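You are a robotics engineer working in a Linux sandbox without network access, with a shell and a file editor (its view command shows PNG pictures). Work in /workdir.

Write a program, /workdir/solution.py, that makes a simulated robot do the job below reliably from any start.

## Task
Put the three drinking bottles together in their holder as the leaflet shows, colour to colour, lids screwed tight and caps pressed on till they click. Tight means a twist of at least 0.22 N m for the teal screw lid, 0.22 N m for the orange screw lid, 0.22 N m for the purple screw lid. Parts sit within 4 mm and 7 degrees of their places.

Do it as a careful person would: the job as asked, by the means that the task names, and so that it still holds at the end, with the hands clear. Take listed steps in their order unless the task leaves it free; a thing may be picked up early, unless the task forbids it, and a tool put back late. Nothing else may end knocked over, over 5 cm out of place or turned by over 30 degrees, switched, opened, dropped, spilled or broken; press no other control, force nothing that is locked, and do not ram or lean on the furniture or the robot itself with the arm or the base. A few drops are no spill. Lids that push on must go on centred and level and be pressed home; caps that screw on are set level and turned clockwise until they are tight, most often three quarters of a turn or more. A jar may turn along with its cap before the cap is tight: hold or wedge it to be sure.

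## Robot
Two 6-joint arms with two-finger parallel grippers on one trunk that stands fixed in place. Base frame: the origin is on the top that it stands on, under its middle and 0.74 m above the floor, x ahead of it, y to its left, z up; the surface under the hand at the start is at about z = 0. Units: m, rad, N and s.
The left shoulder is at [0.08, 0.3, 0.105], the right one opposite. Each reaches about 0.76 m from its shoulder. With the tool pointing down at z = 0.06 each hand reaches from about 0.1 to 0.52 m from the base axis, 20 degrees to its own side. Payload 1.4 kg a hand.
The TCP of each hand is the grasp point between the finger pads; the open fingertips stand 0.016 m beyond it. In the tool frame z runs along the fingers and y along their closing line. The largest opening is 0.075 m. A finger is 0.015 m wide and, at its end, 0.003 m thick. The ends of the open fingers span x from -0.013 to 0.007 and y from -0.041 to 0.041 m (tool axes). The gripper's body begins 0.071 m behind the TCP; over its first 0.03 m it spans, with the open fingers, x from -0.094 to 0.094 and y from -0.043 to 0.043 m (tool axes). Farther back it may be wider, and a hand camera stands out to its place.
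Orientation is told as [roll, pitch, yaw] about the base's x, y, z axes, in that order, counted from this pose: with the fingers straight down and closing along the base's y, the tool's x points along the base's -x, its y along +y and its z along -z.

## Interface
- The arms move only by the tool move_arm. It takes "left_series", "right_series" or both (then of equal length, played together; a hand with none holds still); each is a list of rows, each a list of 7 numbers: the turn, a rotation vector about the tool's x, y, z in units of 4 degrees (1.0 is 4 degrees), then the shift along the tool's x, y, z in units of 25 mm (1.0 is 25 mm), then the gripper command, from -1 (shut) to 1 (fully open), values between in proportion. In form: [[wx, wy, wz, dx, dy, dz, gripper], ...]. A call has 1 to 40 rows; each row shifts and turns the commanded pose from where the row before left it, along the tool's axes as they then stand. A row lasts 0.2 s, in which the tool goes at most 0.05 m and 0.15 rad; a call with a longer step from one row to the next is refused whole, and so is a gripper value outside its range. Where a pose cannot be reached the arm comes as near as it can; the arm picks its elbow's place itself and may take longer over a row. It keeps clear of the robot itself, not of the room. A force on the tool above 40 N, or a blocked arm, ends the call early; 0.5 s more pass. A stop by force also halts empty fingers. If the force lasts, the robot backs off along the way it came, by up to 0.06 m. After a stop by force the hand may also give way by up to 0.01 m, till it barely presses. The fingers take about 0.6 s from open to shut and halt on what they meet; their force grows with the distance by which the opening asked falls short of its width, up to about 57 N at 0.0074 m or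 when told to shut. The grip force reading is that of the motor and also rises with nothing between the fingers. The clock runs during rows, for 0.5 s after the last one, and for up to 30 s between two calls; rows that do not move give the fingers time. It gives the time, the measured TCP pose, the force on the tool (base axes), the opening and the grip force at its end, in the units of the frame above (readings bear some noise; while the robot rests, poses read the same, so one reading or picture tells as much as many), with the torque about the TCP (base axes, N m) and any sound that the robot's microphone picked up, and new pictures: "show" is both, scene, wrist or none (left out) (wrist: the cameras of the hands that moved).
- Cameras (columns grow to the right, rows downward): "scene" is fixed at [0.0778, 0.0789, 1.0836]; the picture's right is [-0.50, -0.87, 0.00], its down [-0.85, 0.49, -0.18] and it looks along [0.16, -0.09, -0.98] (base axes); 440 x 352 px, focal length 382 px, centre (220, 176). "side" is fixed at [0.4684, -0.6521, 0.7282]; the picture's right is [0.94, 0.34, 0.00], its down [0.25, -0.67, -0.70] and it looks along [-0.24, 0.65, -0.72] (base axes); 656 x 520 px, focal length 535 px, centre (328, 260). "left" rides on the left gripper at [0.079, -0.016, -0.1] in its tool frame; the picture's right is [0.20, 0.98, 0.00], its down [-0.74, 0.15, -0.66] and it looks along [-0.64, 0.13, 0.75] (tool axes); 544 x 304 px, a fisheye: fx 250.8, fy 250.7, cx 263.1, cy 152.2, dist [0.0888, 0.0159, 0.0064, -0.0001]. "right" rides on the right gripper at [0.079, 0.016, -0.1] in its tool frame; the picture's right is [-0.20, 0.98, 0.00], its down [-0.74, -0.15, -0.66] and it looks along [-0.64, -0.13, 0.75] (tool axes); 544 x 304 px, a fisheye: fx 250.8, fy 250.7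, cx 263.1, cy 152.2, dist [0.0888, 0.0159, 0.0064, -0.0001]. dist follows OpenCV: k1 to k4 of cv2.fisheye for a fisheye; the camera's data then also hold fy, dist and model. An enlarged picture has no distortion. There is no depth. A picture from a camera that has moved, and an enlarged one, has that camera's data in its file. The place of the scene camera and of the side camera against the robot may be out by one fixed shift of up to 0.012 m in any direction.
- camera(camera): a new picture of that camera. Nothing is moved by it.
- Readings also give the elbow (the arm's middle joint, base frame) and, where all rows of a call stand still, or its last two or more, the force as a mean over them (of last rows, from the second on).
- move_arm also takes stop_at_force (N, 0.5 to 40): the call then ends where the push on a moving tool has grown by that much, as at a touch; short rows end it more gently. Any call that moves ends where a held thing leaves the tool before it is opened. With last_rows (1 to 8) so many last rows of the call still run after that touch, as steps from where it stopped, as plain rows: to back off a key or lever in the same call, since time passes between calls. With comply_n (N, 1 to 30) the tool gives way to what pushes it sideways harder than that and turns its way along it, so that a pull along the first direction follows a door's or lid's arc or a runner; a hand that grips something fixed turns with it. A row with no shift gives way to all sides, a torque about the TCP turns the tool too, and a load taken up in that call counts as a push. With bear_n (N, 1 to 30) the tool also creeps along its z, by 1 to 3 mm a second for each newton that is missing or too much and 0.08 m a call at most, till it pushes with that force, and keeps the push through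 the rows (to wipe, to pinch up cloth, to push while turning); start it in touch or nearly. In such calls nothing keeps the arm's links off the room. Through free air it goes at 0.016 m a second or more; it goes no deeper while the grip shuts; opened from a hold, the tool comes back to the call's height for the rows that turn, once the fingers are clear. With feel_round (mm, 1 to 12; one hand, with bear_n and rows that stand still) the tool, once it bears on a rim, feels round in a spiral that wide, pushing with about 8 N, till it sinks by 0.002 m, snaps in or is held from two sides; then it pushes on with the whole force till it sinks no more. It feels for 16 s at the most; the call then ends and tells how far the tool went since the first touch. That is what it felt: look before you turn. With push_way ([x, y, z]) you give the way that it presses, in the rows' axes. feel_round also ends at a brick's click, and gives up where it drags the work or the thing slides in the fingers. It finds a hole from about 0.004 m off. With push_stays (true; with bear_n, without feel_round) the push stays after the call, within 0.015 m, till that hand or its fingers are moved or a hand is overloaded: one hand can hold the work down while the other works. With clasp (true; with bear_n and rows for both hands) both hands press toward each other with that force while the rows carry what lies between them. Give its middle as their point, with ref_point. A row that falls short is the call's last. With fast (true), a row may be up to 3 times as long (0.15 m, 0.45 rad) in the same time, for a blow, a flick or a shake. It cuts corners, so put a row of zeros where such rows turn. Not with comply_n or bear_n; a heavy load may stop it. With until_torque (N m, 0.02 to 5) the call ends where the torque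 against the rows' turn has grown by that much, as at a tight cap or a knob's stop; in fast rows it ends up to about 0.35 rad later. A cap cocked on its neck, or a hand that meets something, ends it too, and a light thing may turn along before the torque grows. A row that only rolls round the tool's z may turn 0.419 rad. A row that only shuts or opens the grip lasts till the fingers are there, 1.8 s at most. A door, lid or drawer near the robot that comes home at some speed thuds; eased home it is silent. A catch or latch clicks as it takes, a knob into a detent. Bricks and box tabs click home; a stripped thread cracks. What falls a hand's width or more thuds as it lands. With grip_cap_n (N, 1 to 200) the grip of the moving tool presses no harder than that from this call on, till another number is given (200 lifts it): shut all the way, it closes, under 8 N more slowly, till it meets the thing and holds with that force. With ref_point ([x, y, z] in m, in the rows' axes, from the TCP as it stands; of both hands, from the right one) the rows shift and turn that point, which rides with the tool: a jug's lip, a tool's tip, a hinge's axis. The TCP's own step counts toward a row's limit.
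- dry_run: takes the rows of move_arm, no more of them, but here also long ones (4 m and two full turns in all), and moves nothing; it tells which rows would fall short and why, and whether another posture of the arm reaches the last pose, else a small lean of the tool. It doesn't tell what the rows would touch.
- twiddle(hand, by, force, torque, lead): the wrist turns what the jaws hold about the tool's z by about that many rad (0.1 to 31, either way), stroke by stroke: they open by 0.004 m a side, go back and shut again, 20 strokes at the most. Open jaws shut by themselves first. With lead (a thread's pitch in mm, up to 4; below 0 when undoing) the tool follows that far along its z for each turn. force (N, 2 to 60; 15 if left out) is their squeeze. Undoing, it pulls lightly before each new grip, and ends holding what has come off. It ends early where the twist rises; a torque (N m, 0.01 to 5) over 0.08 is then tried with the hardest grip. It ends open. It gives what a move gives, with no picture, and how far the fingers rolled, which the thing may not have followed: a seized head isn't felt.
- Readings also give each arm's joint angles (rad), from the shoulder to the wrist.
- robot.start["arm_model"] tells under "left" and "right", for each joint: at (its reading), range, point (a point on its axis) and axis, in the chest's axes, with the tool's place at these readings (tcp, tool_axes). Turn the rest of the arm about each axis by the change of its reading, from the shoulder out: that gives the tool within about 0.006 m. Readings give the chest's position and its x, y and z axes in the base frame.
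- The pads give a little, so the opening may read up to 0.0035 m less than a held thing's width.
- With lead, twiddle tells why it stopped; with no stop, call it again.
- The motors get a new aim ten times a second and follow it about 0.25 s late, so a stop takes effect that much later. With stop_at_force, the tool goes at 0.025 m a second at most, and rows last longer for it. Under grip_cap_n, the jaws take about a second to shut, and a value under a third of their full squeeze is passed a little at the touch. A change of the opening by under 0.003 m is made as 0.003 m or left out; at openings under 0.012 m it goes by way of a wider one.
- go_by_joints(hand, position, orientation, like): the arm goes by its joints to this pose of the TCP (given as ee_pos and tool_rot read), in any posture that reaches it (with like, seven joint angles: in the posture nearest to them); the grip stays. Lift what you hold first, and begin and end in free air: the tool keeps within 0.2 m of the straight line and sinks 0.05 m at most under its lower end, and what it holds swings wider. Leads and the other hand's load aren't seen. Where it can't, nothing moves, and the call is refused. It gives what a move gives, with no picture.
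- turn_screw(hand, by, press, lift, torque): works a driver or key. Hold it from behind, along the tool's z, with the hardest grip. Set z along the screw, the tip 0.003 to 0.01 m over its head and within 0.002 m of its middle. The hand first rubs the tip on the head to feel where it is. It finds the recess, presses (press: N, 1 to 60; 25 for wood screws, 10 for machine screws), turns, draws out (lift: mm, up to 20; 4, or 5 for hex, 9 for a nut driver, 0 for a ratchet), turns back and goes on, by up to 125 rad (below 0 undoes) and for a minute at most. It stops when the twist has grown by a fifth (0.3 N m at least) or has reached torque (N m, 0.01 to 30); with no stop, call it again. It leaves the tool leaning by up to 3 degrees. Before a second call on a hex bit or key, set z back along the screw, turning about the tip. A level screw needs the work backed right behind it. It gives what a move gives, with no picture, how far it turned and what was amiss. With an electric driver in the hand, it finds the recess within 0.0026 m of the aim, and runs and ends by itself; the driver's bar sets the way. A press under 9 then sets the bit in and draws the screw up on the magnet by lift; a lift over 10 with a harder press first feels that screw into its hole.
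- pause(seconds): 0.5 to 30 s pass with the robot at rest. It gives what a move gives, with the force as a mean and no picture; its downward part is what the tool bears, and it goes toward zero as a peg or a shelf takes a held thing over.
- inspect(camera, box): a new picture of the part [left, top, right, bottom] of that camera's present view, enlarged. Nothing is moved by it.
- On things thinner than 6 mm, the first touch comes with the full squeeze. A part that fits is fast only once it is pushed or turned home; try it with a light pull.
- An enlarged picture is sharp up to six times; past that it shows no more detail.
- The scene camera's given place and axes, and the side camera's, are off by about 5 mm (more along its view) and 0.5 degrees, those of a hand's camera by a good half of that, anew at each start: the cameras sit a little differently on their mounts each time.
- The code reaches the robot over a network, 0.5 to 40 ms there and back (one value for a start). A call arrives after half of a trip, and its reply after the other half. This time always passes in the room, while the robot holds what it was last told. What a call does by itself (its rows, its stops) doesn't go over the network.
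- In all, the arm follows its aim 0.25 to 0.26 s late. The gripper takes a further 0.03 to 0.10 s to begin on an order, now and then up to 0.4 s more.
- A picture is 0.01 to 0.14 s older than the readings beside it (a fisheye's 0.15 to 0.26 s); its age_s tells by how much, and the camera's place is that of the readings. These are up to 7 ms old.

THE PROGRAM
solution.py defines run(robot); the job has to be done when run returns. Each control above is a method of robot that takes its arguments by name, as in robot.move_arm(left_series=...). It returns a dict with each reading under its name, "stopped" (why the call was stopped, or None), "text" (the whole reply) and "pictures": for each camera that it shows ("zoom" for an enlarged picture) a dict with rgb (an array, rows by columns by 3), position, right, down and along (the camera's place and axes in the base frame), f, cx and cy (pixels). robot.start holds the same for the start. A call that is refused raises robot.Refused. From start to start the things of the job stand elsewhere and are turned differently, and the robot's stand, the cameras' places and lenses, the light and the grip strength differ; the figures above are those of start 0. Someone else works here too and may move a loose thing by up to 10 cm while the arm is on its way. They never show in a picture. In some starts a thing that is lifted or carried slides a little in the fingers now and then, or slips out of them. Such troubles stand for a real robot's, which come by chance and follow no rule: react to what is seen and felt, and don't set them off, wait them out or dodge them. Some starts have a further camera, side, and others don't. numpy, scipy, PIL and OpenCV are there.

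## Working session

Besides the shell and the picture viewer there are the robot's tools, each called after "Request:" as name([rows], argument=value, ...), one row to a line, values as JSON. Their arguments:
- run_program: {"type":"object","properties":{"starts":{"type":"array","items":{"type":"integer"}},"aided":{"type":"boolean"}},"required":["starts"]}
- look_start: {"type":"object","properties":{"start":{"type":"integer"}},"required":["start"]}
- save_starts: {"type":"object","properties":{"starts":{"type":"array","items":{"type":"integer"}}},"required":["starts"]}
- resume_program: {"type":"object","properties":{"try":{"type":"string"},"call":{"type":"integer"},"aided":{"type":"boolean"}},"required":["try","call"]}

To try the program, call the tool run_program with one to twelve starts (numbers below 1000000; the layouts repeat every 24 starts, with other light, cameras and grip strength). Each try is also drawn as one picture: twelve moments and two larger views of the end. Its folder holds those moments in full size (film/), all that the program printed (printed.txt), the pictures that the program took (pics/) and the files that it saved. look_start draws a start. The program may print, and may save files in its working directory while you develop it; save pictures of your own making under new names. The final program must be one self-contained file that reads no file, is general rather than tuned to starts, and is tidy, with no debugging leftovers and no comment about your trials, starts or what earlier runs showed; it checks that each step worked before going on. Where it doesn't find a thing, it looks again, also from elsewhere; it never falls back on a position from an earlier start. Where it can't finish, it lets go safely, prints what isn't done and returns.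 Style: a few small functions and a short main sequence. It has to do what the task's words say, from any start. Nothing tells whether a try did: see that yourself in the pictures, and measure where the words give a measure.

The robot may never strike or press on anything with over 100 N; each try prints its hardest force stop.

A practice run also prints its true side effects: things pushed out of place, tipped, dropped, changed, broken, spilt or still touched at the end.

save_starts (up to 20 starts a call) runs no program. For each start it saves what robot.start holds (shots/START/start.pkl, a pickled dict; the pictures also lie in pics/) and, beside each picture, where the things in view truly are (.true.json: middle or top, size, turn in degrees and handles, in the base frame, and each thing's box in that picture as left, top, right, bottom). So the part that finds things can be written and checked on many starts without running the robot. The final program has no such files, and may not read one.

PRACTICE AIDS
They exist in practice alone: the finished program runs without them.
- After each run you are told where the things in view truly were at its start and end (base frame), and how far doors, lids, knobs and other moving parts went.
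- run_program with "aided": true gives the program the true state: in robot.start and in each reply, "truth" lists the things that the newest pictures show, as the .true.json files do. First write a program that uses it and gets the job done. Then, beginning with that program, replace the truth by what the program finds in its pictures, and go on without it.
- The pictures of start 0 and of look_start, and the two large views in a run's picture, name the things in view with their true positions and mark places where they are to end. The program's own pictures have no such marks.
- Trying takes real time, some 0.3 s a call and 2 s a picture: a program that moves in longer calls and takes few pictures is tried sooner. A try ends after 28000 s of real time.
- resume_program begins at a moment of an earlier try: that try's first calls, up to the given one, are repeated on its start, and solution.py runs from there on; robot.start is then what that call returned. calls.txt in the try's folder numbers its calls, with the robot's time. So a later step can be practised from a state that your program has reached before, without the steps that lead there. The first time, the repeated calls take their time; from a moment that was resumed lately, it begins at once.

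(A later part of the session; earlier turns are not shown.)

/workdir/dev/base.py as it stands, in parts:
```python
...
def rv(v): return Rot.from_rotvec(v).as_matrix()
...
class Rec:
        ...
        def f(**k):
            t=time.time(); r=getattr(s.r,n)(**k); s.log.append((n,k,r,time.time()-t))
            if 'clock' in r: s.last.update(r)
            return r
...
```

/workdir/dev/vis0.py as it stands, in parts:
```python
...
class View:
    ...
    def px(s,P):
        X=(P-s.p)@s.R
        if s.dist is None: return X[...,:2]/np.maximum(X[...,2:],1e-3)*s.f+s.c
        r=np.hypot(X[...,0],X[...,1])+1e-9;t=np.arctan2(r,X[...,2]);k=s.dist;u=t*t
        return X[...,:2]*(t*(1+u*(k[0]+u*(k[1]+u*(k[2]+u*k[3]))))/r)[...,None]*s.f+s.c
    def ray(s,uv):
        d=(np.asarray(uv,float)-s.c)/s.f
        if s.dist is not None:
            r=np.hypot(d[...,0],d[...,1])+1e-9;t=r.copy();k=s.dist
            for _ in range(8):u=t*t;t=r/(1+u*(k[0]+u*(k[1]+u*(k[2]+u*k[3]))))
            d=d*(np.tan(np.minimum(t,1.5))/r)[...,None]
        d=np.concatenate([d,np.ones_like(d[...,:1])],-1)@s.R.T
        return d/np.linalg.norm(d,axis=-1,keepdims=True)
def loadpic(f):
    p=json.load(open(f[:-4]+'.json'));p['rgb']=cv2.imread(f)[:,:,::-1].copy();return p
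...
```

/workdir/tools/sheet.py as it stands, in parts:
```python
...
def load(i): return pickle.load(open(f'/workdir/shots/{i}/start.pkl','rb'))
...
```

View /workdir/view/a.png

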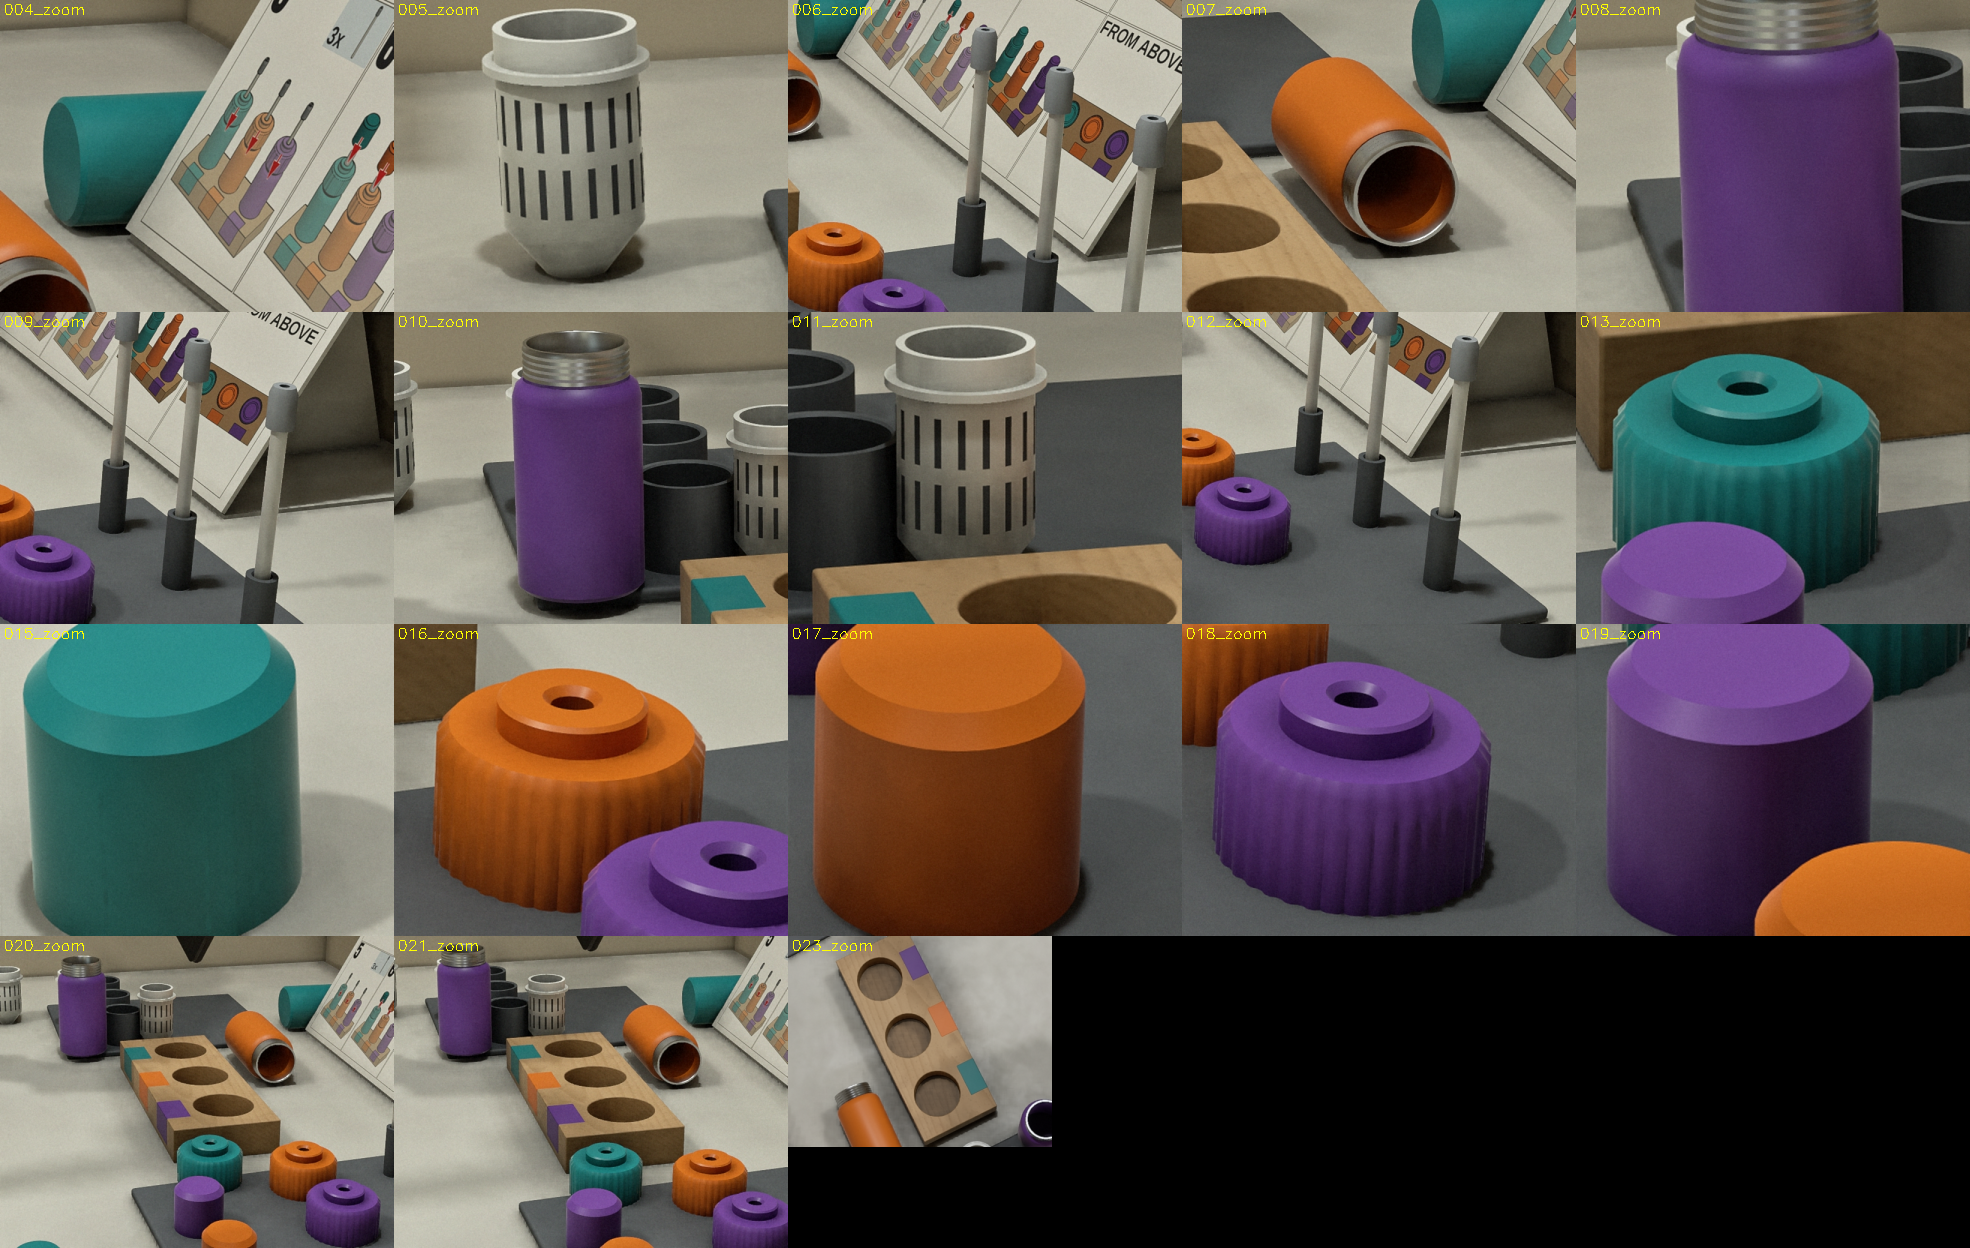

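```bash
cd /workdir/dev; cat > fit0.py <<'E'
from vis0 import *
def unit(v): return v/(np.linalg.norm(v,axis=-1,keepdims=True)+1e-12)
def perp(a,hint=(1,0,0)):
    e=np.array(hint,float)-a*(a@hint)
    if e@e<1e-8: e=np.cross(a,(0.3,1,0.2))
    e=unit(e);return e,np.cross(a,e)
class Shape:
    def __init__(s,prof):
        t=np.array(prof,float);s.v=t[:,:2]/1000;s.crease=t[:,2]
        d=np.roll(s.v,-1,0)-s.v;s.n=unit(np.c_[d[:,1],-d[:,0]]);s.len=np.linalg.norm(d,axis=1)
        s.r,s.h=s.v.max(0)
        g=np.zeros((int(s.h*4000)+6,int(s.r*4000)+4),np.uint8)
        cv2.fillPoly(g,[np.round((s.v*4000+[0,2]-.5)*8).astype(np.int32)],1,shift=3)
        s.grid=cv2.erode(g,np.ones((3,3),np.uint8)).astype(bool)
    def inside(s,P,p,a):
        d=P-p;h=d@a;r=np.sqrt(np.maximum((d*d).sum(-1)-h*h,0))
        return s.grid[np.clip(h*4000+2,0,len(s.grid)-1).astype(int),np.minimum(r*4000,s.grid.shape[1]-1).astype(int)]
    def edges(s,p,a,eye,step):
        e1,e2=perp(a,eye-p);E,Z=(eye-p)@e1,(eye-p)@a;out=[]
        for k,(r,h) in enumerate(s.v):
            if r>0:
                m=max(10,int(6.28*r/step));t=(np.arange(m)+.5)*2*np.pi/m
                v=unit(np.c_[E*np.cos(t)-r,np.full(m,Z-h)]);f0,f1=v@s.n[k-1]>0,v@s.n[k]>0
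                keep=(f0!=f1)|(f0&f1&(s.crease[k]>0));o=unit(s.n[k-1]+s.n[k])
                out.append(np.c_[np.tile([r,h],(m,1)),t,np.tile([0,1,0,*o],(m,1)),f0!=f1,np.full(m,k)][keep])
            nr,nh=s.n[k]
            if nr>.3 and s.len[k]>step*.7:
                c=(nr*r-nh*(Z-h))/(nr*E+1e-9)
                if abs(c)<.98:
                    m=max(1,int(s.len[k]/step));u=(np.arange(m)[:,None]+.5)/m
                    rh=s.v[k]*(1-u)+s.v[(k+1)%len(s.v)]*u
                    for t in(np.arccos(c),-np.arccos(c)): out.append(np.c_[rh,np.tile([t,-nh,0,nr,nr,nh,1,k+100],(m,1))])
        o=np.vstack(out);rad=np.outer(np.cos(o[:,2]),e1)+np.outer(np.sin(o[:,2]),e2)
        P=p+rad*o[:,:1]+np.outer(o[:,1],a)
        T=rad*o[:,3:4]+np.cross(a,rad)*o[:,4:5]+np.outer(o[:,5],a);O=rad*o[:,6:7]+np.outer(o[:,7],a)
        d=unit(eye-P);t=np.cumsum(np.linspace(.0005,.0025,50))*max(1,s.h/.09)
        ok=~s.inside((P+O*.0002)[:,None]+d[:,None]*t[:,None],p,a).any(1)
        return P[ok],T[ok],O[ok],o[ok,8]>0,o[ok,9].astype(int),rad[ok]
PROF={
'bottle':[(0,0,0),(26,0,1),(29,3,0),(29,93,0),(27.5,97.5,0),(23.5,100,1),(23.5,114,1),(21,114,1),(21,100,1),(26,94,0),(26,4,0),(0,4,0)],
'basket':[(0,0,0),(9.5,0,1),(20,14,1),(20,60,0),(23,60,1),(23,62.5,1),(20,62.5,1),(20,74,1),(17.5,74,1),(17.5,15,0),(8,3,0),(0,3,0)],
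'lid':[(24.5,0,1),(27.3,0,1),(27.3,25,0),(25,28,1),(15,28,1),(15,35,1),(14,36,1),(6,36,1),(4.5,33.5,1),(4.5,20,1),(24.5,20,0)],
'cap':[(16,0,1),(19,0,1),(19,32,1),(16,36,1),(0,36,0),(0,33,0),(16,33,0)],
'straw':[(0,0,0),(3,0,0),(4,3,0),(4,128,0),(7,128,1),(7,144,0),(5,150,1),(2.5,150,1),(2.5,140,0),(0,140,0)]}
def normals(view,P,T,O):
    u=view.px(P);t=unit(view.px(P+T*1e-4)-u);n=np.c_[t[:,1],-t[:,0]]
    return u,n*np.sign(((view.px(P+O*1e-4)-u)*n).sum(1)+1e-12)[:,None]
def profiles(img,u,n,reach):
    t=np.arange(-reach-1,reach+1.01,.5);tan=np.c_[-n[:,1],n[:,0]];S=0
    for k in(-1,0,1):
        xy=((u+tan*k)[:,None]+n[:,None]*t[:,None]).astype(np.float32)
        S=S+cv2.remap(img,xy[...,0],xy[...,1],cv2.INTER_LINEAR,borderMode=cv2.BORDER_REPLICATE)/3
    d=S[:,4:]-S[:,:-4];m=(S[:,4:]+S[:,:-4]).mean(-1)/2+25
    l=d.mean(-1,keepdims=True);g=np.sqrt(l[...,0]**2+3*((d-l)**2).sum(-1))
    return t[2:-2],g,g/m
def peaks(img,u,n,reach,sig):
    t,g,s=profiles(img,u,n,reach)
    pk=np.zeros_like(g,bool);pk[:,1:-1]=(g[:,1:-1]>=g[:,:-2])&(g[:,1:-1]>g[:,2:])
    s=s*s/(s*s+.08**2)*np.sqrt(g/(g.max(1,keepdims=True)+1e-6))*pk
    j=np.clip((s*np.exp(-t*t/(2*sig*sig))).argmax(1),1,len(t)-2);i=np.arange(len(u))
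    a,b,c=g[i,j-1],g[i,j],g[i,j+1]
    return t[j]+.5*np.clip(.5*(a-c)/(a-2*b+c-1e-6),-1,1),s[i,j]
def fit(view,shape,p,a,sp=.02,sa=.1,sched=(8,6,4,3,2,1.5,1.5),step=None,ret=False):
    img=cv2.GaussianBlur(view.rgb.astype(np.float32),(0,0),.6);H,W=img.shape[:2]
    p=np.array(p,float);a=np.array(a,float);c0=p+a*shape.h/2;a0=a.copy();c=c0.copy()
    mm=np.linalg.norm(c-view.p)/view.f[0]
    for sig in sched:
        P,T,O,sil,K,rad=shape.edges(c-a*shape.h/2,a,view.p,step or max(.0015,2.5*mm))
        u,n=normals(view,P,T,O);ok=(u>2).all(1)&(u<[W-3,H-3]).all(1)
        if ok.sum()<20: return None
        P,u,n,K,rad=P[ok],u[ok],n[ok],K[ok],rad[ok]
        r,w=peaks(img,u,n,int(sig*2+1),sig)
        G=np.stack([((view.px(P+e*1e-4)-u)*n).sum(1)*1e4 for e in np.eye(3)],1)
        e1,e2=perp(a);J=np.c_[G,(np.cross(e1,P-c)*G).sum(1),(np.cross(e2,P-c)*G).sum(1)]
        da=np.cross(a,a0);pr=np.r_[c0-c,da@e1,da@e2];pw=np.r_[[sp**-2]*3,[sa**-2]*2];x=np.zeros(5)
        for it in range(5):
            ww=w/(1+((r-J@x)/(sig*.4))**2)**2/(1+sig)**2
            A=J.T@(J*ww[:,None])+np.diag(pw);x=np.linalg.solve(A,J.T@(ww*r)+pw*pr)
        c=c+x[:3];a=rv(e1*x[3]+e2*x[4])@a
    res=r-J@x;score=np.mean(w*np.exp(-res**2/2))
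    if ret: return c-a*shape.h/2,a,score,dict(u=u,n=n,r=r,w=w,K=K,G=G,rad=rad,J=J,P=P,res=res)
    return c-a*shape.h/2,a,score
def gradmaps(view):
    img=cv2.GaussianBlur(view.rgb.astype(np.float32),(0,0),.8)
    gx,gy=cv2.Sobel(img,-1,1,0)/4,cv2.Sobel(img,-1,0,1)/4;m=img.mean(-1)+25
    def mix(a,b):
        la,lb=a.mean(-1),b.mean(-1);return (la*lb+3*((a-la[...,None])*(b-lb[...,None])).sum(-1))/m**2
    xx,xy,yy=mix(gx,gx),mix(gx,gy),mix(gy,gy);k=xx+yy+.1**2
    return (xx-yy)/k,2*xy/k
def search(view,shape,p,a,rad,blur=1.0,maps=None):
    A,B=maps or gradmaps(view);H,W=A.shape
    mm=np.linalg.norm(p-view.p)/view.f[0]
    P,T,O,sil,K,_=shape.edges(p,a,view.p,max(.002,3*mm));u,n=normals(view,P,T,O)
    k=int(rad/mm);pad=k+1
    A,B=[cv2.copyMakeBorder(cv2.GaussianBlur(x,(0,0),blur),2*pad,2*pad,2*pad,2*pad,cv2.BORDER_CONSTANT) for x in(A,B)]
    S=np.zeros((2*k+1,2*k+1),np.float32)
    for (x,y),(nx,ny) in zip(np.round(u).astype(int),n):
        if -pad<x<W+pad-1 and -pad<y<H+pad-1:
            sl=np.s_[y+2*pad-k:y+2*pad+k+1,x+2*pad-k:x+2*pad+k+1];S+=A[sl]*(nx*nx-ny*ny)+B[sl]*(2*nx*ny)
    j,i=np.unravel_index(S.argmax(),S.shape);c=p+a*shape.h/2
    c=view.p+view.ray(view.px(c)+[i-k,j-k])*np.linalg.norm(c-view.p)
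    return c-a*shape.h/2,S.max()/len(u)
def draw(view,shape,p,a,img,sc=1,col=(0,0,255)):
    P=shape.edges(p,a,view.p,max(.001,5/sc*np.linalg.norm(p-view.p)/view.f[0]))[0]
    for u in view.px(P): cv2.circle(img,tuple(np.clip((u+.5)*sc*16-8,-1e6,1e6).astype(int)),12,col,-1,cv2.LINE_AA,4)
UP=np.array([0,0,1.])
E
cat > prof1.py <<'E'
from fit0 import *
import sys
log=pickle.load(open('/workdir/runs/007_start10/log.pkl','rb'))
T=[t for t in log[0][2]['truth']];Z=[l[2]['pictures']['zoom'] for l in log if l[0]=='inspect']
ims=[]
for i in (1,2,6,7,11,13,15,9):
    t=T[i];v=View(Z[i]);kind=t['name'].split()[-1];prof=np.array(PROF[kind],float)
    sh=Shape(prof);p=np.array(t['centre'])-UP*sh.h/2
    p,s=search(v,sh,p,UP,.02,blur=3)
    p,a,sc,d=fit(v,sh,p,UP,sp=.002,sa=.01,sched=(10,8,6,5,4,4,3),ret=True)
    print(t['name'],(p+UP*sh.h/2-t['centre'])*1000,a,round(sc,2))
    for k in np.unique(d['K']):
        m=(d['K']==k)&(d['w']>.2)
        if m.sum()<4: continue
        A=np.c_[(d['G']*d['rad']).sum(1),d['G']@a][m]/1000;r=d['res'][m];w=np.ones(len(r))
        for it in range(5):
            x=np.linalg.solve(A.T@(A*w[:,None])+np.eye(2)*.5,A.T@(w*r));w=1/(1+(r-A@x)**2)
        print('   ',k,prof[k%100,:2],m.sum(),x.round(2),round(w.mean(),2),end=';')
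    print()
    im=v.rgb[:,:,::-1].copy();draw(v,sh,p,a,im);ims.append(im[:,70:570])
cv2.imwrite('../view/a.png',np.vstack([np.hstack(ims[:4]),np.hstack(ims[4:])]))
E
python3 prof1.py
```

```text
white fruit basket [-6.8536  1.8544  4.0194] [ 0.0016 -0.0058  1.    ] 0.33
    1 [9.5 0. ] 16 [-0.12  0.11] 0.56;    2 [20. 14.] 26 [0.2  0.13] 0.27;    4 [23. 60.] 19 [-0.75  0.44] 0.45;    5 [23.  62.5] 54 [ 0.44 -0.6 ] 0.63;    6 [20.  62.5] 42 [1.63 1.41] 0.69;    7 [20. 74.] 83 [0.22 0.02] 0.64;    8 [17.5 74. ] 73 [ 0.06 -0.  ] 0.69;    101 [9.5 0. ] 21 [-0.18  0.16] 0.23;    102 [20. 14.] 56 [-0.08 -0.05] 0.65;    106 [20.  62.5] 13 [0.02 0.01] 0.37;
white straw [-5.3704  3.6831  1.7865] [ 0.0028 -0.0016  1.    ] 0.58
    1 [3. 0.] 4 [ 0.07 -0.79] 0.41;    4 [  7. 128.] 14 [-0.15 -0.17] 0.86;    6 [  5. 150.] 20 [0.4  0.02] 0.68;    7 [  2.5 150. ] 10 [-0.21  0.01] 0.96;    101 [3. 0.] 4 [-0.61  0.2 ] 0.55;    102 [4. 3.] 154 [-0.06 -0.  ] 0.72;    104 [  7. 128.] 20 [-0.03  0.  ] 0.89;    105 [  7. 144.] 8 [0.46 0.15] 0.91;
purple drinking bottle [-7.1395  1.4979  3.2697] [ 0.0039 -0.0024  1.    ] 0.57
    1 [26.  0.] 42 [0.36 0.17] 0.95;    2 [29.  3.] 14 [-0.21 -0.36] 0.86;    4 [27.5 97.5] 11 [-1.19 -1.31] 0.79;    5 [ 23.5 100. ] 52 [ 0.39 -0.32] 0.94;    6 [ 23.5 114. ] 96 [-0.32  0.31] 0.54;    7 [ 21. 114.] 87 [0.77 0.25] 0.75;    101 [26.  0.] 4 [ 0.06 -0.06] 0.76;    102 [29.  3.] 120 [ 0.02 -0.01] 0.86;    103 [29. 93.] 6 [-0.84 -0.28] 0.57;    104 [27.5 97.5] 4 [0.04 0.06] 0.21;    105 [ 23.5 100. ] 18 [ 0.21 -0.  ] 0.64;
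white fruit basket [-6.9096  2.267   3.1783] [-0.0043 -0.0046  1.    ] 0.3
    1 [9.5 0. ] 9 [-0.8   0.15] 0.36;    2 [20. 14.] 37 [ 0.09 -0.25] 0.47;    4 [23. 60.] 31 [-0.39  0.35] 0.33;    5 [23.  62.5] 56 [ 0.39 -0.66] 0.55;    6 [20.  62.5] 43 [0.25 0.81] 0.42;    7 [20. 74.] 83 [ 0.29 -0.  ] 0.67;    8 [17.5 74. ] 73 [ 0.17 -0.05] 0.71;    101 [9.5 0. ] 11 [-0.08  0.05] 0.76;    102 [20. 14.] 56 [0.37 0.1 ] 0.49;    106 [20.  62.5] 14 [ 0.31 -0.03] 0.43;
orange screw lid [-6.5777  3.7448  2.305 ] [ 0.001  -0.0013  1.    ] 0.18
    1 [27.3  0. ] 34 [-0.43 -0.7 ] 0.48;    2 [27.3 25. ] 10 [-0.09  0.57] 0.65;    3 [25. 28.] 62 [0.1  0.57] 0.32;    4 [15. 28.] 32 [-0.18  0.3 ] 0.33;    5 [15. 35.] 33 [-0.19 -0.39] 0.4;    6 [14. 36.] 40 [ 0.26 -0.14] 0.33;    7 [ 6. 36.] 20 [-0.18 -0.12] 0.3;    8 [ 4.5 33.5] 7 [-0.97  0.79] 0.38;    101 [27.3  0. ] 27 [0.01 0.01] 0.66;    104 [15. 28.] 7 [-0.39  0.01] 0.6;
purple screw lid [-4.3932  3.2807  2.456 ] [-0.0054 -0.0021  1.    ] 0.26
    1 [27.3  0. ] 50 [0.07 0.05] 0.42;    2 [27.3 25. ] 10 [-0.08  0.24] 0.61;    3 [25. 28.] 60 [0.07 0.02] 0.61;    4 [15. 28.] 29 [ 0.07 -0.14] 0.44;    5 [15. 35.] 30 [-0.21  0.07] 0.28;    6 [14. 36.] 35 [ 0.33 -0.5 ] 0.36;    7 [ 6. 36.] 19 [ 0.05 -0.45] 0.3;    8 [ 4.5 33.5] 6 [ 0.1 -0.1] 0.28;    101 [27.3  0. ] 27 [ 0.04 -0.01] 0.59;    104 [15. 28.] 7 [-0.04 -0.  ] 0.63;Traceback (most recent call last):
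  File "/workdir/dev/prof1.py", line 7, in <module>
    t=T[i];v=View(Z[i]);kind=t['name'].split()[-1];prof=np.array(PROF[kind],float)
                                                                 ~~~~^^^^^^
KeyError: 'holder'
```

View /workdir/view/a.png

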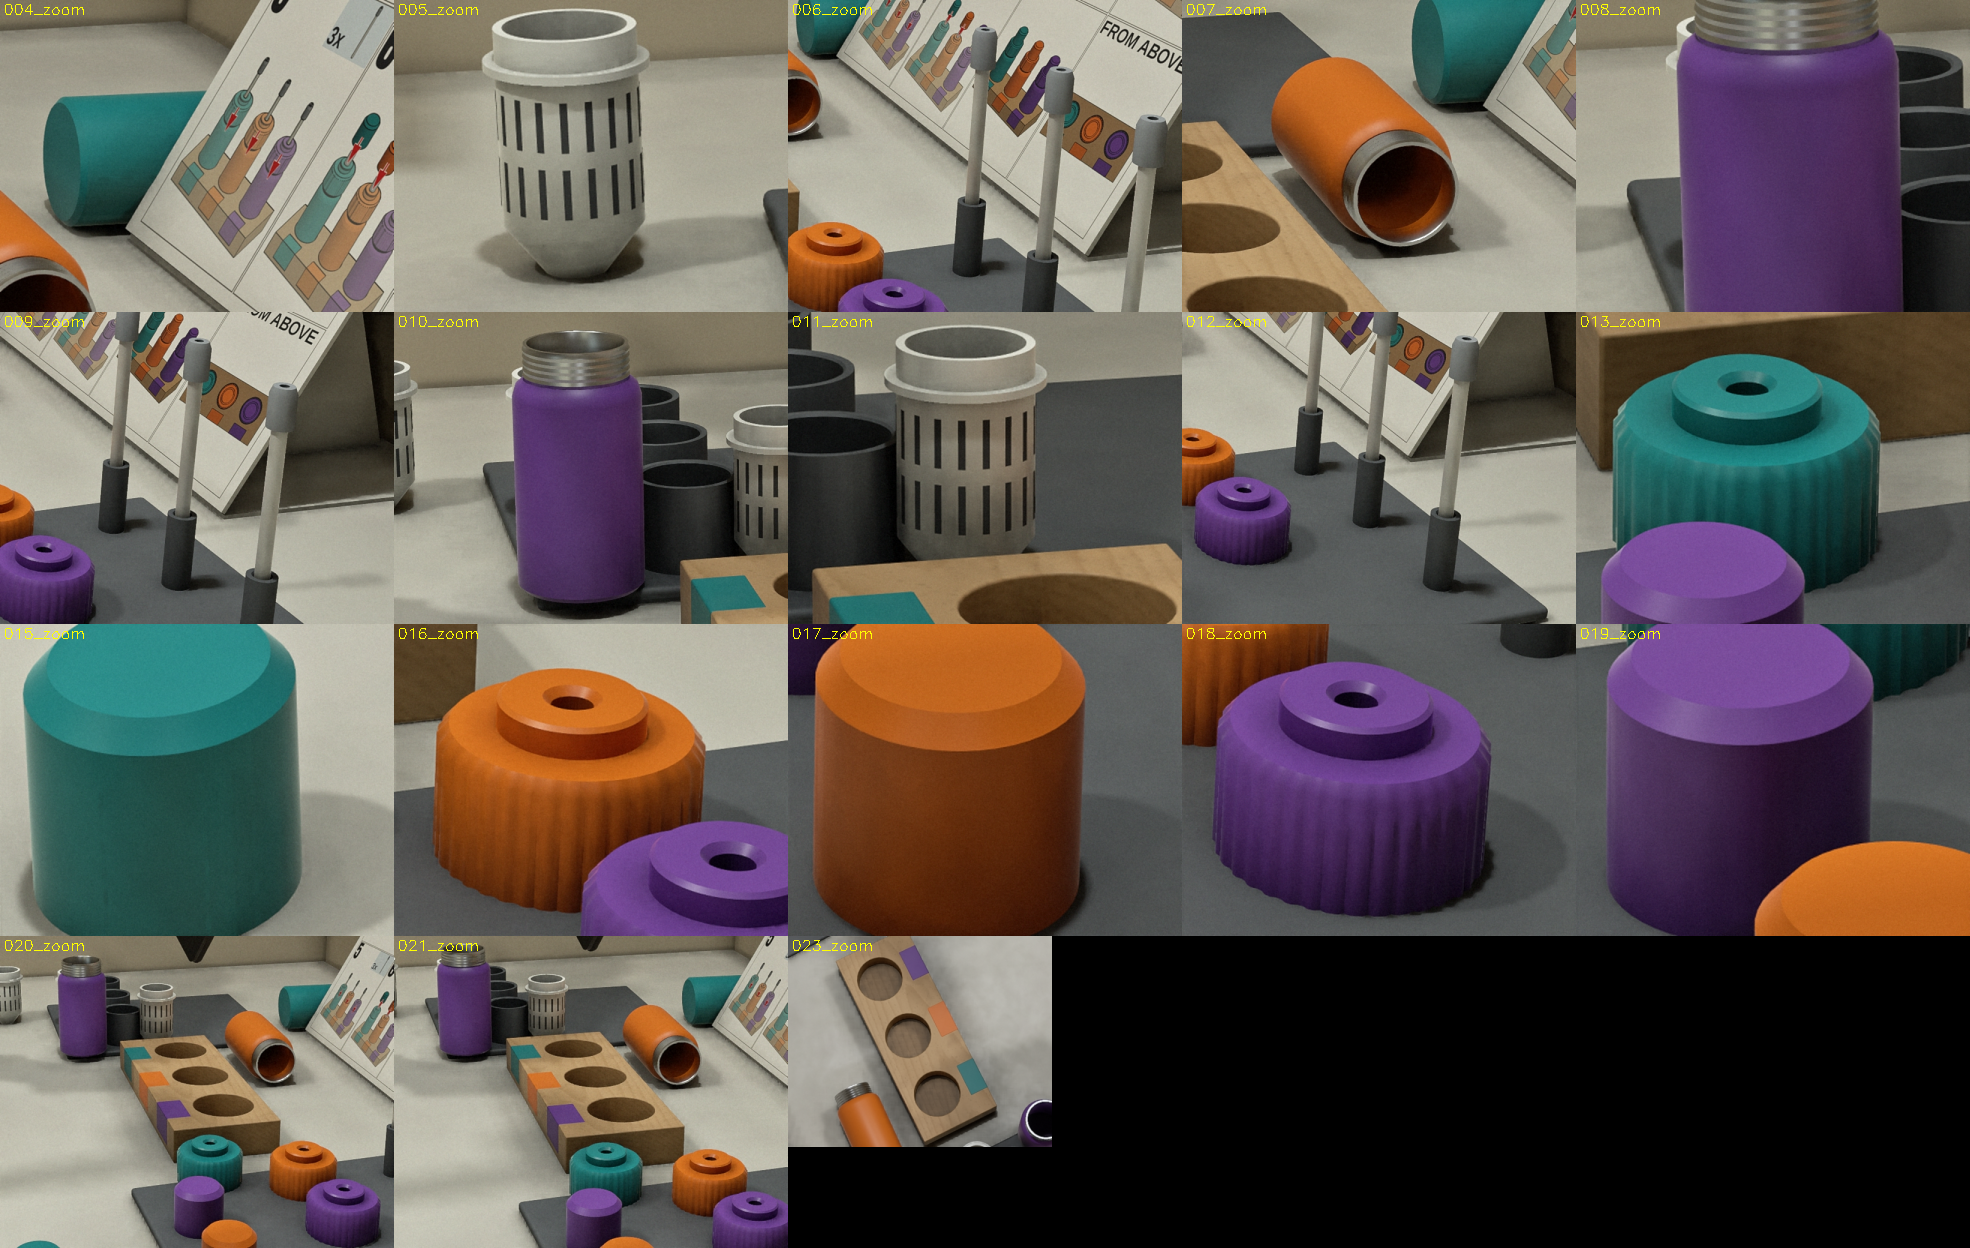

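```bash
cd /workdir/dev; python3 - <<'E'
import re
s=open('fit0.py').read()
a=s.index("PROF={");b=s.index("def normals")
s=s[:a]+'''PROF={
'bottle':[(0,0,0),(26.3,0,1),(29,2.7,0),(29,93,0),(28,96,0),(26,98.5,0),(23.8,99.7,1),(23.8,113,0),(23.2,114,1),(21.7,114,1),(21.7,100,1),(26,94,0),(26,4,0),(0,4,0)],
'basket':[(0,0,0),(9.3,0,1),(20.1,14,1),(20.1,60,0),(23,60,1),(23,62,1),(20.2,62,1),(20.2,74,1),(17.6,74,1),(17.6,15,0),(8,3,0),(0,3,0)],
'lid':[(24.5,0,1),(27.3,0,1),(27.3,25.3,0),(25,28,1),(15,28,1),(14.9,35,1),(14.1,36,1),(6,36,1),(4.3,33.7,1),(4.3,20,1),(24.5,20,0)],
'cap':[(16,0,1),(19,0,1),(19,32,1),(16,36,1),(0,36,0),(0,33,0),(16,33,0)],
'straw':[(0,0,0),(3,0,0),(4,3,0),(4,128,0),(7,128,1),(7,145,0),(5.3,150,1),(2.4,150,1),(2.4,140,0),(0,140,0)]}
'''+s[b:]
open('fit0.py','w').write(s)
s=open('prof1.py').read().replace('(1,2,6,7,11,13,15,9)','(1,6,7,11,13,14,12,10)').replace("v=View(Z[i]);","v=View(Z[i]);").replace("for i in (","def half(p,k):\n    p=dict(p);p['rgb']=cv2.resize(p['rgb'],None,fx=k,fy=k,interpolation=cv2.INTER_AREA);p['f']*=k;p['cx']*=k;p['cy']*=k;return p\nfor i in (").replace("v=View(Z[i])","v=View(half(Z[i],.5))").replace("(10,8,6,5,4,4,3)","(8,6,5,4,3,2,2)").replace("blur=3","blur=2").replace("im=v.rgb[:,:,::-1].copy();draw(v,sh,p,a,im);ims.append(im[:,70:570])","im=Z[i]['rgb'][:,:,::-1].copy();draw(View(Z[i]),sh,p,a,im);ims.append(im[:,100:540])")
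open('prof1.py','w').write(s)
E
python3 prof1.py
```

```text
white fruit basket [-6.8508  1.5861  4.0119] [-0.0011 -0.0052  1.    ] 0.46
    1 [9.3 0. ] 16 [-0.03  0.34] 0.72;    2 [20.1 14. ] 36 [-0.43 -0.31] 0.44;    4 [23. 60.] 21 [-1.1  -0.19] 0.39;    5 [23. 62.] 53 [1.05 0.15] 0.86;    6 [20.2 62. ] 42 [-0.58 -1.09] 0.55;    7 [20.2 74. ] 84 [0.31 0.11] 0.75;    8 [17.6 74. ] 73 [0.07 0.05] 0.87;    101 [9.3 0. ] 22 [-0.39  0.31] 0.67;    102 [20.1 14. ] 56 [-0.06 -0.01] 0.7;    106 [20.2 62. ] 13 [0.05 0.  ] 0.51;
purple drinking bottle [-7.0253  1.8878  3.2906] [ 0.003  -0.0013  1.    ] 0.76
    1 [26.3  0. ] 42 [-0.25 -0.1 ] 0.93;    2 [29.   2.7] 14 [-0.41 -0.41] 0.99;    4 [28. 96.] 6 [-0.92 -0.64] 0.99;    5 [26.  98.5] 8 [ 0.08 -0.02] 0.17;    6 [23.8 99.7] 54 [ 0.07 -0.21] 0.97;    7 [ 23.8 113. ] 6 [-0.27 -0.08] 0.97;    8 [ 23.2 114. ] 97 [-1.06  0.27] 0.82;    9 [ 21.7 114. ] 90 [0.19 0.21] 0.87;    101 [26.3  0. ] 4 [-0.01  0.01] 0.94;    102 [29.   2.7] 120 [-0.01  0.  ] 0.92;    103 [29. 93.] 4 [-0.87 -0.29] 1.0;    104 [28. 96.] 4 [-0.93 -0.75] 0.7;    106 [23.8 99.7] 16 [-0.13  0.  ] 0.88;
white fruit basket [-7.1551  2.3521  3.0782] [ 0.0011 -0.0061  1.    ] 0.49
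    1 [9.3 0. ] 8 [-0.35  0.46] 0.62;    2 [20.1 14. ] 40 [-0.15 -0.38] 0.57;    4 [23. 60.] 23 [0.12 1.55] 0.71;    5 [23. 62.] 56 [ 0.72 -0.01] 0.79;    6 [20.2 62. ] 45 [-1.13 -1.2 ] 0.45;    7 [20.2 74. ] 84 [0.32 0.04] 0.85;    8 [17.6 74. ] 73 [0.13 0.03] 0.9;    101 [9.3 0. ] 12 [-0.19  0.15] 0.7;    102 [20.1 14. ] 56 [0.27 0.01] 0.78;    106 [20.2 62. ] 13 [ 0.14 -0.  ] 0.7;
orange screw lid [-6.5779  3.6439  2.2617] [ 0.0007 -0.0016  1.    ] 0.3
    1 [27.3  0. ] 35 [-0.34 -0.59] 0.71;    2 [27.3 25.3] 12 [-0.1   0.66] 0.65;    3 [25. 28.] 65 [0.16 0.65] 0.48;    4 [15. 28.] 30 [-0.34  0.32] 0.54;    5 [14.9 35. ] 32 [-0.05 -0.31] 0.57;    6 [14.1 36. ] 44 [ 0.46 -0.09] 0.49;    7 [ 6. 36.] 23 [-0.15 -0.1 ] 0.39;    8 [ 4.3 33.7] 10 [-0.17  0.43] 0.42;    101 [27.3  0. ] 25 [0.02 0.  ] 0.75;    104 [15. 28.] 6 [-0.32 -0.  ] 0.61;
purple screw lid [-6.8114  3.9675  2.0527] [ 0.0004 -0.0016  1.    ] 0.3
    1 [27.3  0. ] 50 [-0.24 -0.66] 0.56;    2 [27.3 25.3] 13 [-0.11  0.79] 0.66;    3 [25. 28.] 64 [0.14 0.63] 0.46;    4 [15. 28.] 29 [-0.47  0.18] 0.6;    5 [14.9 35. ] 34 [-0.06 -0.41] 0.56;    6 [14.1 36. ] 44 [ 0.64 -0.11] 0.48;    7 [ 6. 36.] 22 [-0.32 -0.13] 0.37;    8 [ 4.3 33.7] 8 [-1.15  0.79] 0.55;    101 [27.3  0. ] 32 [ 0.05 -0.  ] 0.89;    104 [15. 28.] 7 [-0.3  -0.01] 0.68;
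purple dust cap [-5.9953  2.9736  2.4587] [ 0.0022 -0.0017  1.    ] 0.45
    1 [19.  0.] 12 [-0.03 -0.02] 0.99;    2 [19. 32.] 41 [ 0.05 -0.08] 0.63;    3 [16. 36.] 47 [0.29 0.27] 0.49;    101 [19.  0.] 30 [ 0.01 -0.  ] 0.81;    102 [19. 32.] 5 [0.08 0.06] 0.48;
orange dust cap [-6.3822  3.2609  2.1893] [ 0.0025 -0.0015  1.    ] 0.45
    1 [19.  0.] 19 [-0.02 -0.09] 0.63;    2 [19. 32.] 40 [ 0.08 -0.07] 0.62;    3 [16. 36.] 44 [0.29 0.33] 0.47;    101 [19.  0.] 31 [-0.01 -0.01] 0.78;    102 [19. 32.] 6 [0.04 0.03] 0.43;
teal dust cap [-4.9171  2.0622  2.7689] [ 0.0019 -0.0018  1.    ] 0.46
    1 [19.  0.] 19 [-0.04 -0.06] 0.69;    2 [19. 32.] 42 [0.15 0.02] 0.71;    3 [16. 36.] 45 [0.26 0.41] 0.56;    101 [19.  0.] 29 [0.   0.01] 0.85;    102 [19. 32.] 6 [0.09 0.06] 0.46;
```

View /workdir/view/a.png

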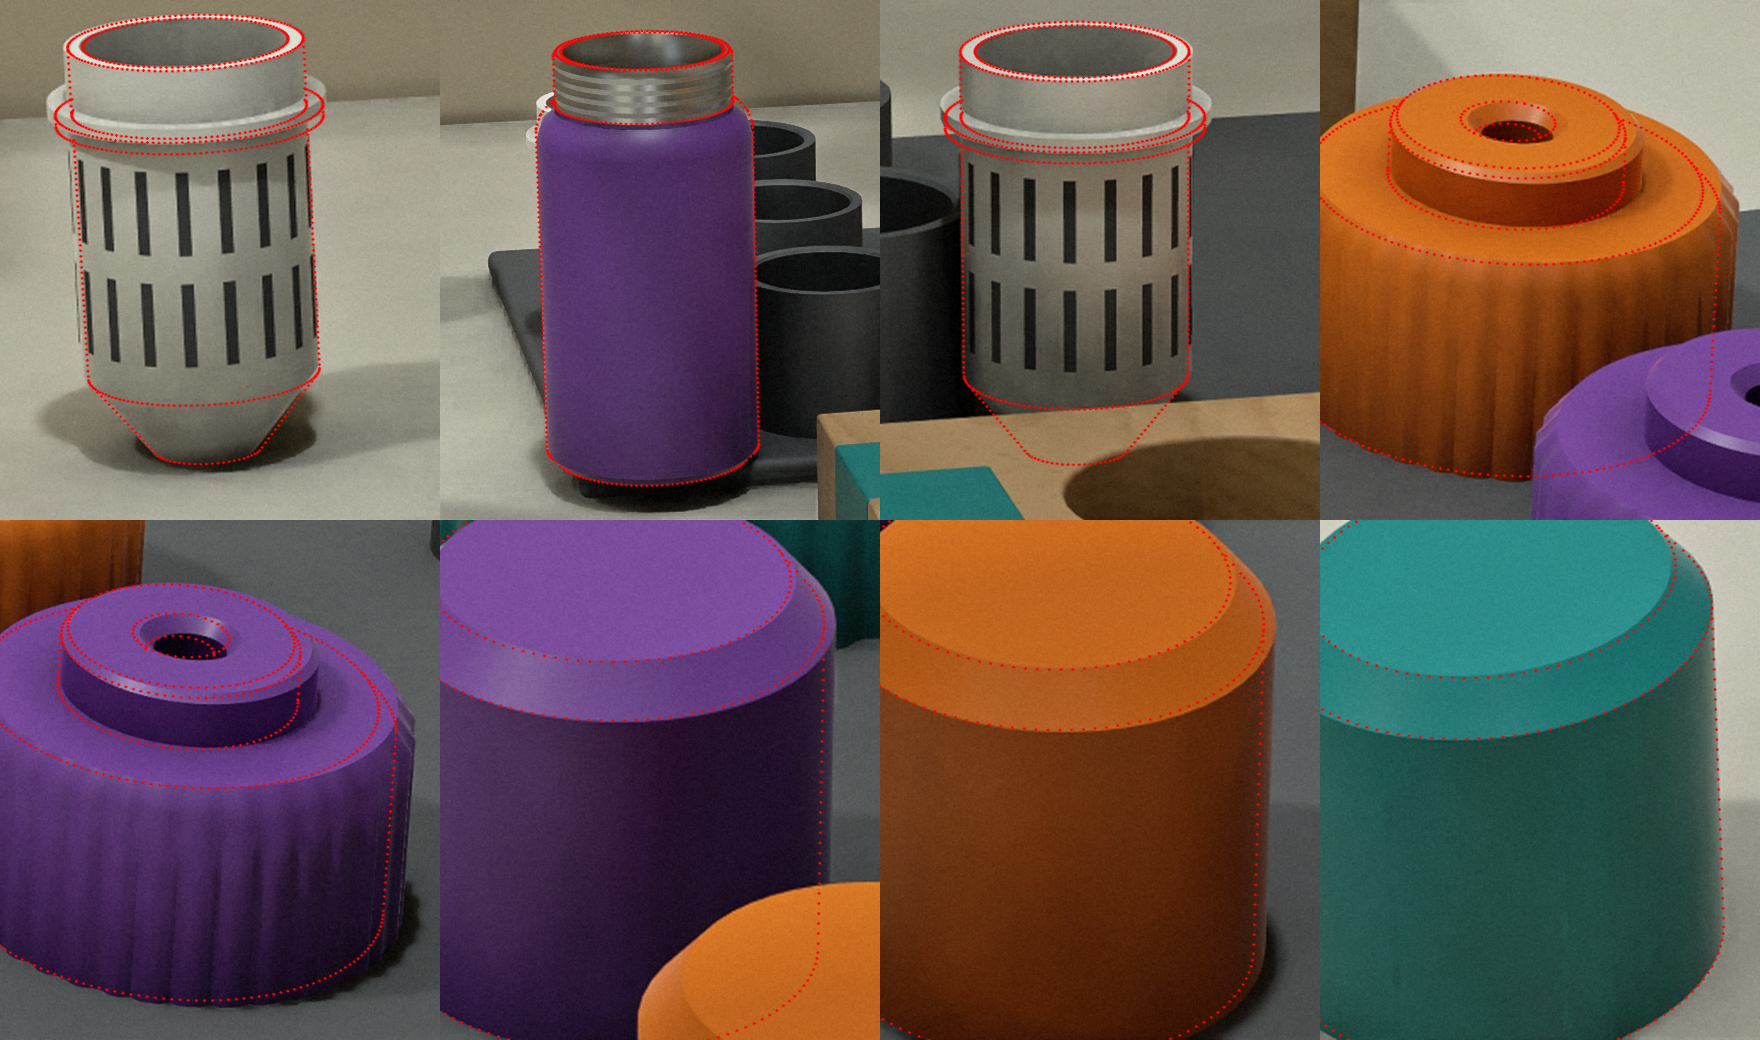

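```bash
cd /workdir/dev; cat > prof2.py <<'E'
from fit0 import *
import glob
PROF.update({
'bottle':[(0,0,0),(26.3,0,1),(29,2.7,0),(29,92,0),(27.7,95.5,0),(25.7,98,0),(23.7,99.5,1),(23.7,112,0),(22.8,114,1),(21.5,114,1),(21.5,100,1),(26,94,0),(26,4,0),(0,4,0)],
'basket':[(0,0,0),(9.3,0,1),(20.4,14,1),(20.4,62,0),(23.3,62,1),(23.3,64,1),(20.3,64,1),(20.3,74,1),(17.6,74,1),(17.6,15,0),(8,3,0),(0,3,0)],
'lid':[(24.5,0,1),(28.4,0,1),(28.4,25.3,0),(26.2,28.3,1),(16.1,28.3,1),(16.1,35,1),(15.1,36,1),(6.3,36,1),(4.6,34,1),(4.6,20,1),(24.5,20,0)],
'cap':[(16,0,1),(19.3,0,1),(19.3,32,1),(16.3,36,1),(0,36,0),(0,33,0),(16,33,0)]})
PROF={k:np.array(v,float) for k,v in PROF.items()}
def half(p,k):
    p=dict(p);p['rgb']=cv2.resize(p['rgb'],None,fx=k,fy=k,interpolation=cv2.INTER_AREA);p['f']*=k;p['cx']*=k;p['cy']*=k;return p
log=pickle.load(open('/workdir/runs/007_start10/log.pkl','rb'))
T=[t for t in log[0][2]['truth']];Z=[l[2]['pictures']['zoom'] for l in log if l[0]=='inspect']
obs=[(0,View(half(Z[i],.5 if T[i]['size'][2]<.1 else 1)),T[i]) for i in (1,2,6,7,8,9,10,11,12,13,14)]
T0=json.load(open('/workdir/shots/0/pics/000_side.true.json'))['things']
for f,ids in (('001',(1,4)),('002',(0,)),('003',(9,8)),('004',(10,14))):
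    for i in ids: obs.append((1,View(half(loadpic(f'/workdir/runs/004_start0/pics/{f}_zoom.png'),.7)),T0[i]))
kinds=list(PROF);off={};n=12+3*len(obs)
for k in kinds: off[k]=n;n+=2*len(PROF[k])
pos=[np.array(t['centre'])-UP*t['size'][2]/2 for c,v,t in obs];pos0=[p.copy() for p in pos]
P0={k:v.copy() for k,v in PROF.items()}
for c in(0,1):
    d=[search(v,Shape(PROF[t['name'].split()[-1]]),p,UP,.025,2)[0]-p for (cc,v,t),p in zip(obs,pos) if cc==c];d=np.median(d,0)
    for cc,v,t in obs:
        if cc==c: v.p=v.p-d
for it,sig in enumerate((8,8,6,6,4,4,3,3,2,2,2,2)):
    A=np.zeros((n,n));b=np.zeros(n);sc=[]
    for i,(c,v,t) in enumerate(obs):
        k=t['name'].split()[-1];sh=Shape(PROF[k]);img=cv2.GaussianBlur(v.rgb.astype(np.float32),(0,0),.7);H,W=img.shape[:2]
        P,TT,O,sil,K,rad=sh.edges(pos[i],UP,v.p,.001);u,nn=normals(v,P,TT,O);ok=(u>2).all(1)&(u<[W-3,H-3]).all(1)
        if k=='straw': ok&=P[:,2]>.06
        P,u,nn,K,rad=P[ok],u[ok],nn[ok],K[ok],rad[ok]
        r,w=peaks(img,u,nn,int(2*sig+1),sig);w=w/(1+(r/(sig*.5))**2)**2;sc.append(w.mean())
        G=np.stack([((v.px(P+e*1e-4)-u)*nn).sum(1)*10 for e in np.eye(3)],1)
        J=np.zeros((len(r),n));J[:,6*c:6*c+3]=G;J[:,6*c+3:6*c+6]=np.cross(P-[.35,0,0],G);J[:,12+3*i:15+3*i]=G
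        for j in range(len(r)):
            for vv,ww in ([(K[j],1)] if K[j]<100 else [(K[j]-100,.5),(K[j]-99,.5)]):
                J[j,off[k]+2*vv]+=ww*G[j]@rad[j];J[j,off[k]+2*vv+1]+=ww*G[j,2]
        A+=J.T@(J*w[:,None]);b+=J.T@(w*r)
        A[12+3*i:15+3*i,12+3*i:15+3*i]+=np.diag([100,100,3000]);b[12+3*i:15+3*i]+=np.array([100,100,3000])*(pos0[i]-pos[i])*1000
    A[:12,:12]+=np.eye(12)*.01
    for k in kinds:
        m=2*len(PROF[k]);s=slice(off[k],off[k]+m);pw=np.ones((len(PROF[k]),2))*(3 if it>2 else 1000);pw[P0[k][:,1]==0,1]=1e4;pw[P0[k][:,0]==0,0]=1e4
        A[s,s]+=np.diag(pw.ravel());b[s]+=pw.ravel()*(P0[k]-PROF[k])[:,:2].ravel()
    x=np.linalg.solve(A,b)
    for i,(c,v,t) in enumerate(obs):
        pos[i]=pos[i]+x[12+3*i:15+3*i]/1000;Q=rv(-x[6*c+3:6*c+6]/1000);v.p=Q@(v.p-[.35,0,0])+[.35,0,0]-x[6*c:6*c+3]/1000;v.R=Q@v.R
    for k in kinds: PROF[k][:,:2]+=x[off[k]:off[k]+2*len(PROF[k])].reshape(-1,2)
print(np.round(sc,2))
for k in kinds: print(k,[tuple(float(round(y,1)) for y in x[:2]) for x in PROF[k]])
ims=[]
for i in(0,2,7,9,15,16,11,13):
    c,v,t=obs[i];sh=Shape(PROF[t['name'].split()[-1]]);im=cv2.resize(v.rgb[:,:,::-1],None,fx=2,fy=2,interpolation=cv2.INTER_CUBIC);draw(v,sh,pos[i],UP,im,2)
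    u=(v.px(pos[i]+UP*sh.h*.6)*2).astype(int);im=cv2.copyMakeBorder(im,300,300,300,300,0);ims.append(im[u[1]+100:u[1]+500,u[0]+100:u[0]+500])
cv2.imwrite('../view/a.png',np.vstack([np.hstack(ims[:4]),np.hstack(ims[4:])]))
E
python3 prof2.py
```

```text
[0.55 0.66 0.73 0.6  0.66 0.69 0.85 0.71 0.86 0.68 0.74 0.51 0.56 0.68 0.67 0.81 0.79 0.7 ]
bottle [(0.0, 0.0), (26.7, -0.0), (29.2, 3.0), (28.9, 91.1), (27.3, 95.1), (25.0, 97.3), (24.0, 99.4), (23.7, 112.1), (21.8, 114.0), (21.9, 114.1), (20.5, 98.8), (25.9, 93.9), (26.0, 4.0), (0.0, 4.0)]
basket [(0.0, 0.0), (8.8, 0.0), (19.9, 13.7), (20.8, 62.0), (23.8, 62.0), (24.0, 64.5), (20.6, 64.6), (19.0, 73.3), (17.8, 74.1), (17.6, 15.0), (8.0, 3.0), (0.0, 3.0)]
lid [(24.5, 0.0), (28.3, 0.0), (28.6, 25.4), (26.1, 29.0), (16.0, 29.0), (16.0, 35.0), (15.0, 36.0), (6.3, 36.0), (4.5, 34.2), (4.6, 20.0), (24.5, 20.0)]
cap [(16.0, -0.0), (19.5, -0.0), (19.5, 32.0), (16.0, 36.1), (0.0, 36.0), (0.0, 33.0), (16.0, 33.0)]
straw [(0.0, 0.0), (3.0, 0.0), (4.0, 3.0), (4.0, 128.0), (6.9, 128.1), (7.1, 145.5), (5.5, 150.1), (2.4, 150.2), (2.4, 140.0), (0.0, 140.0)]
```

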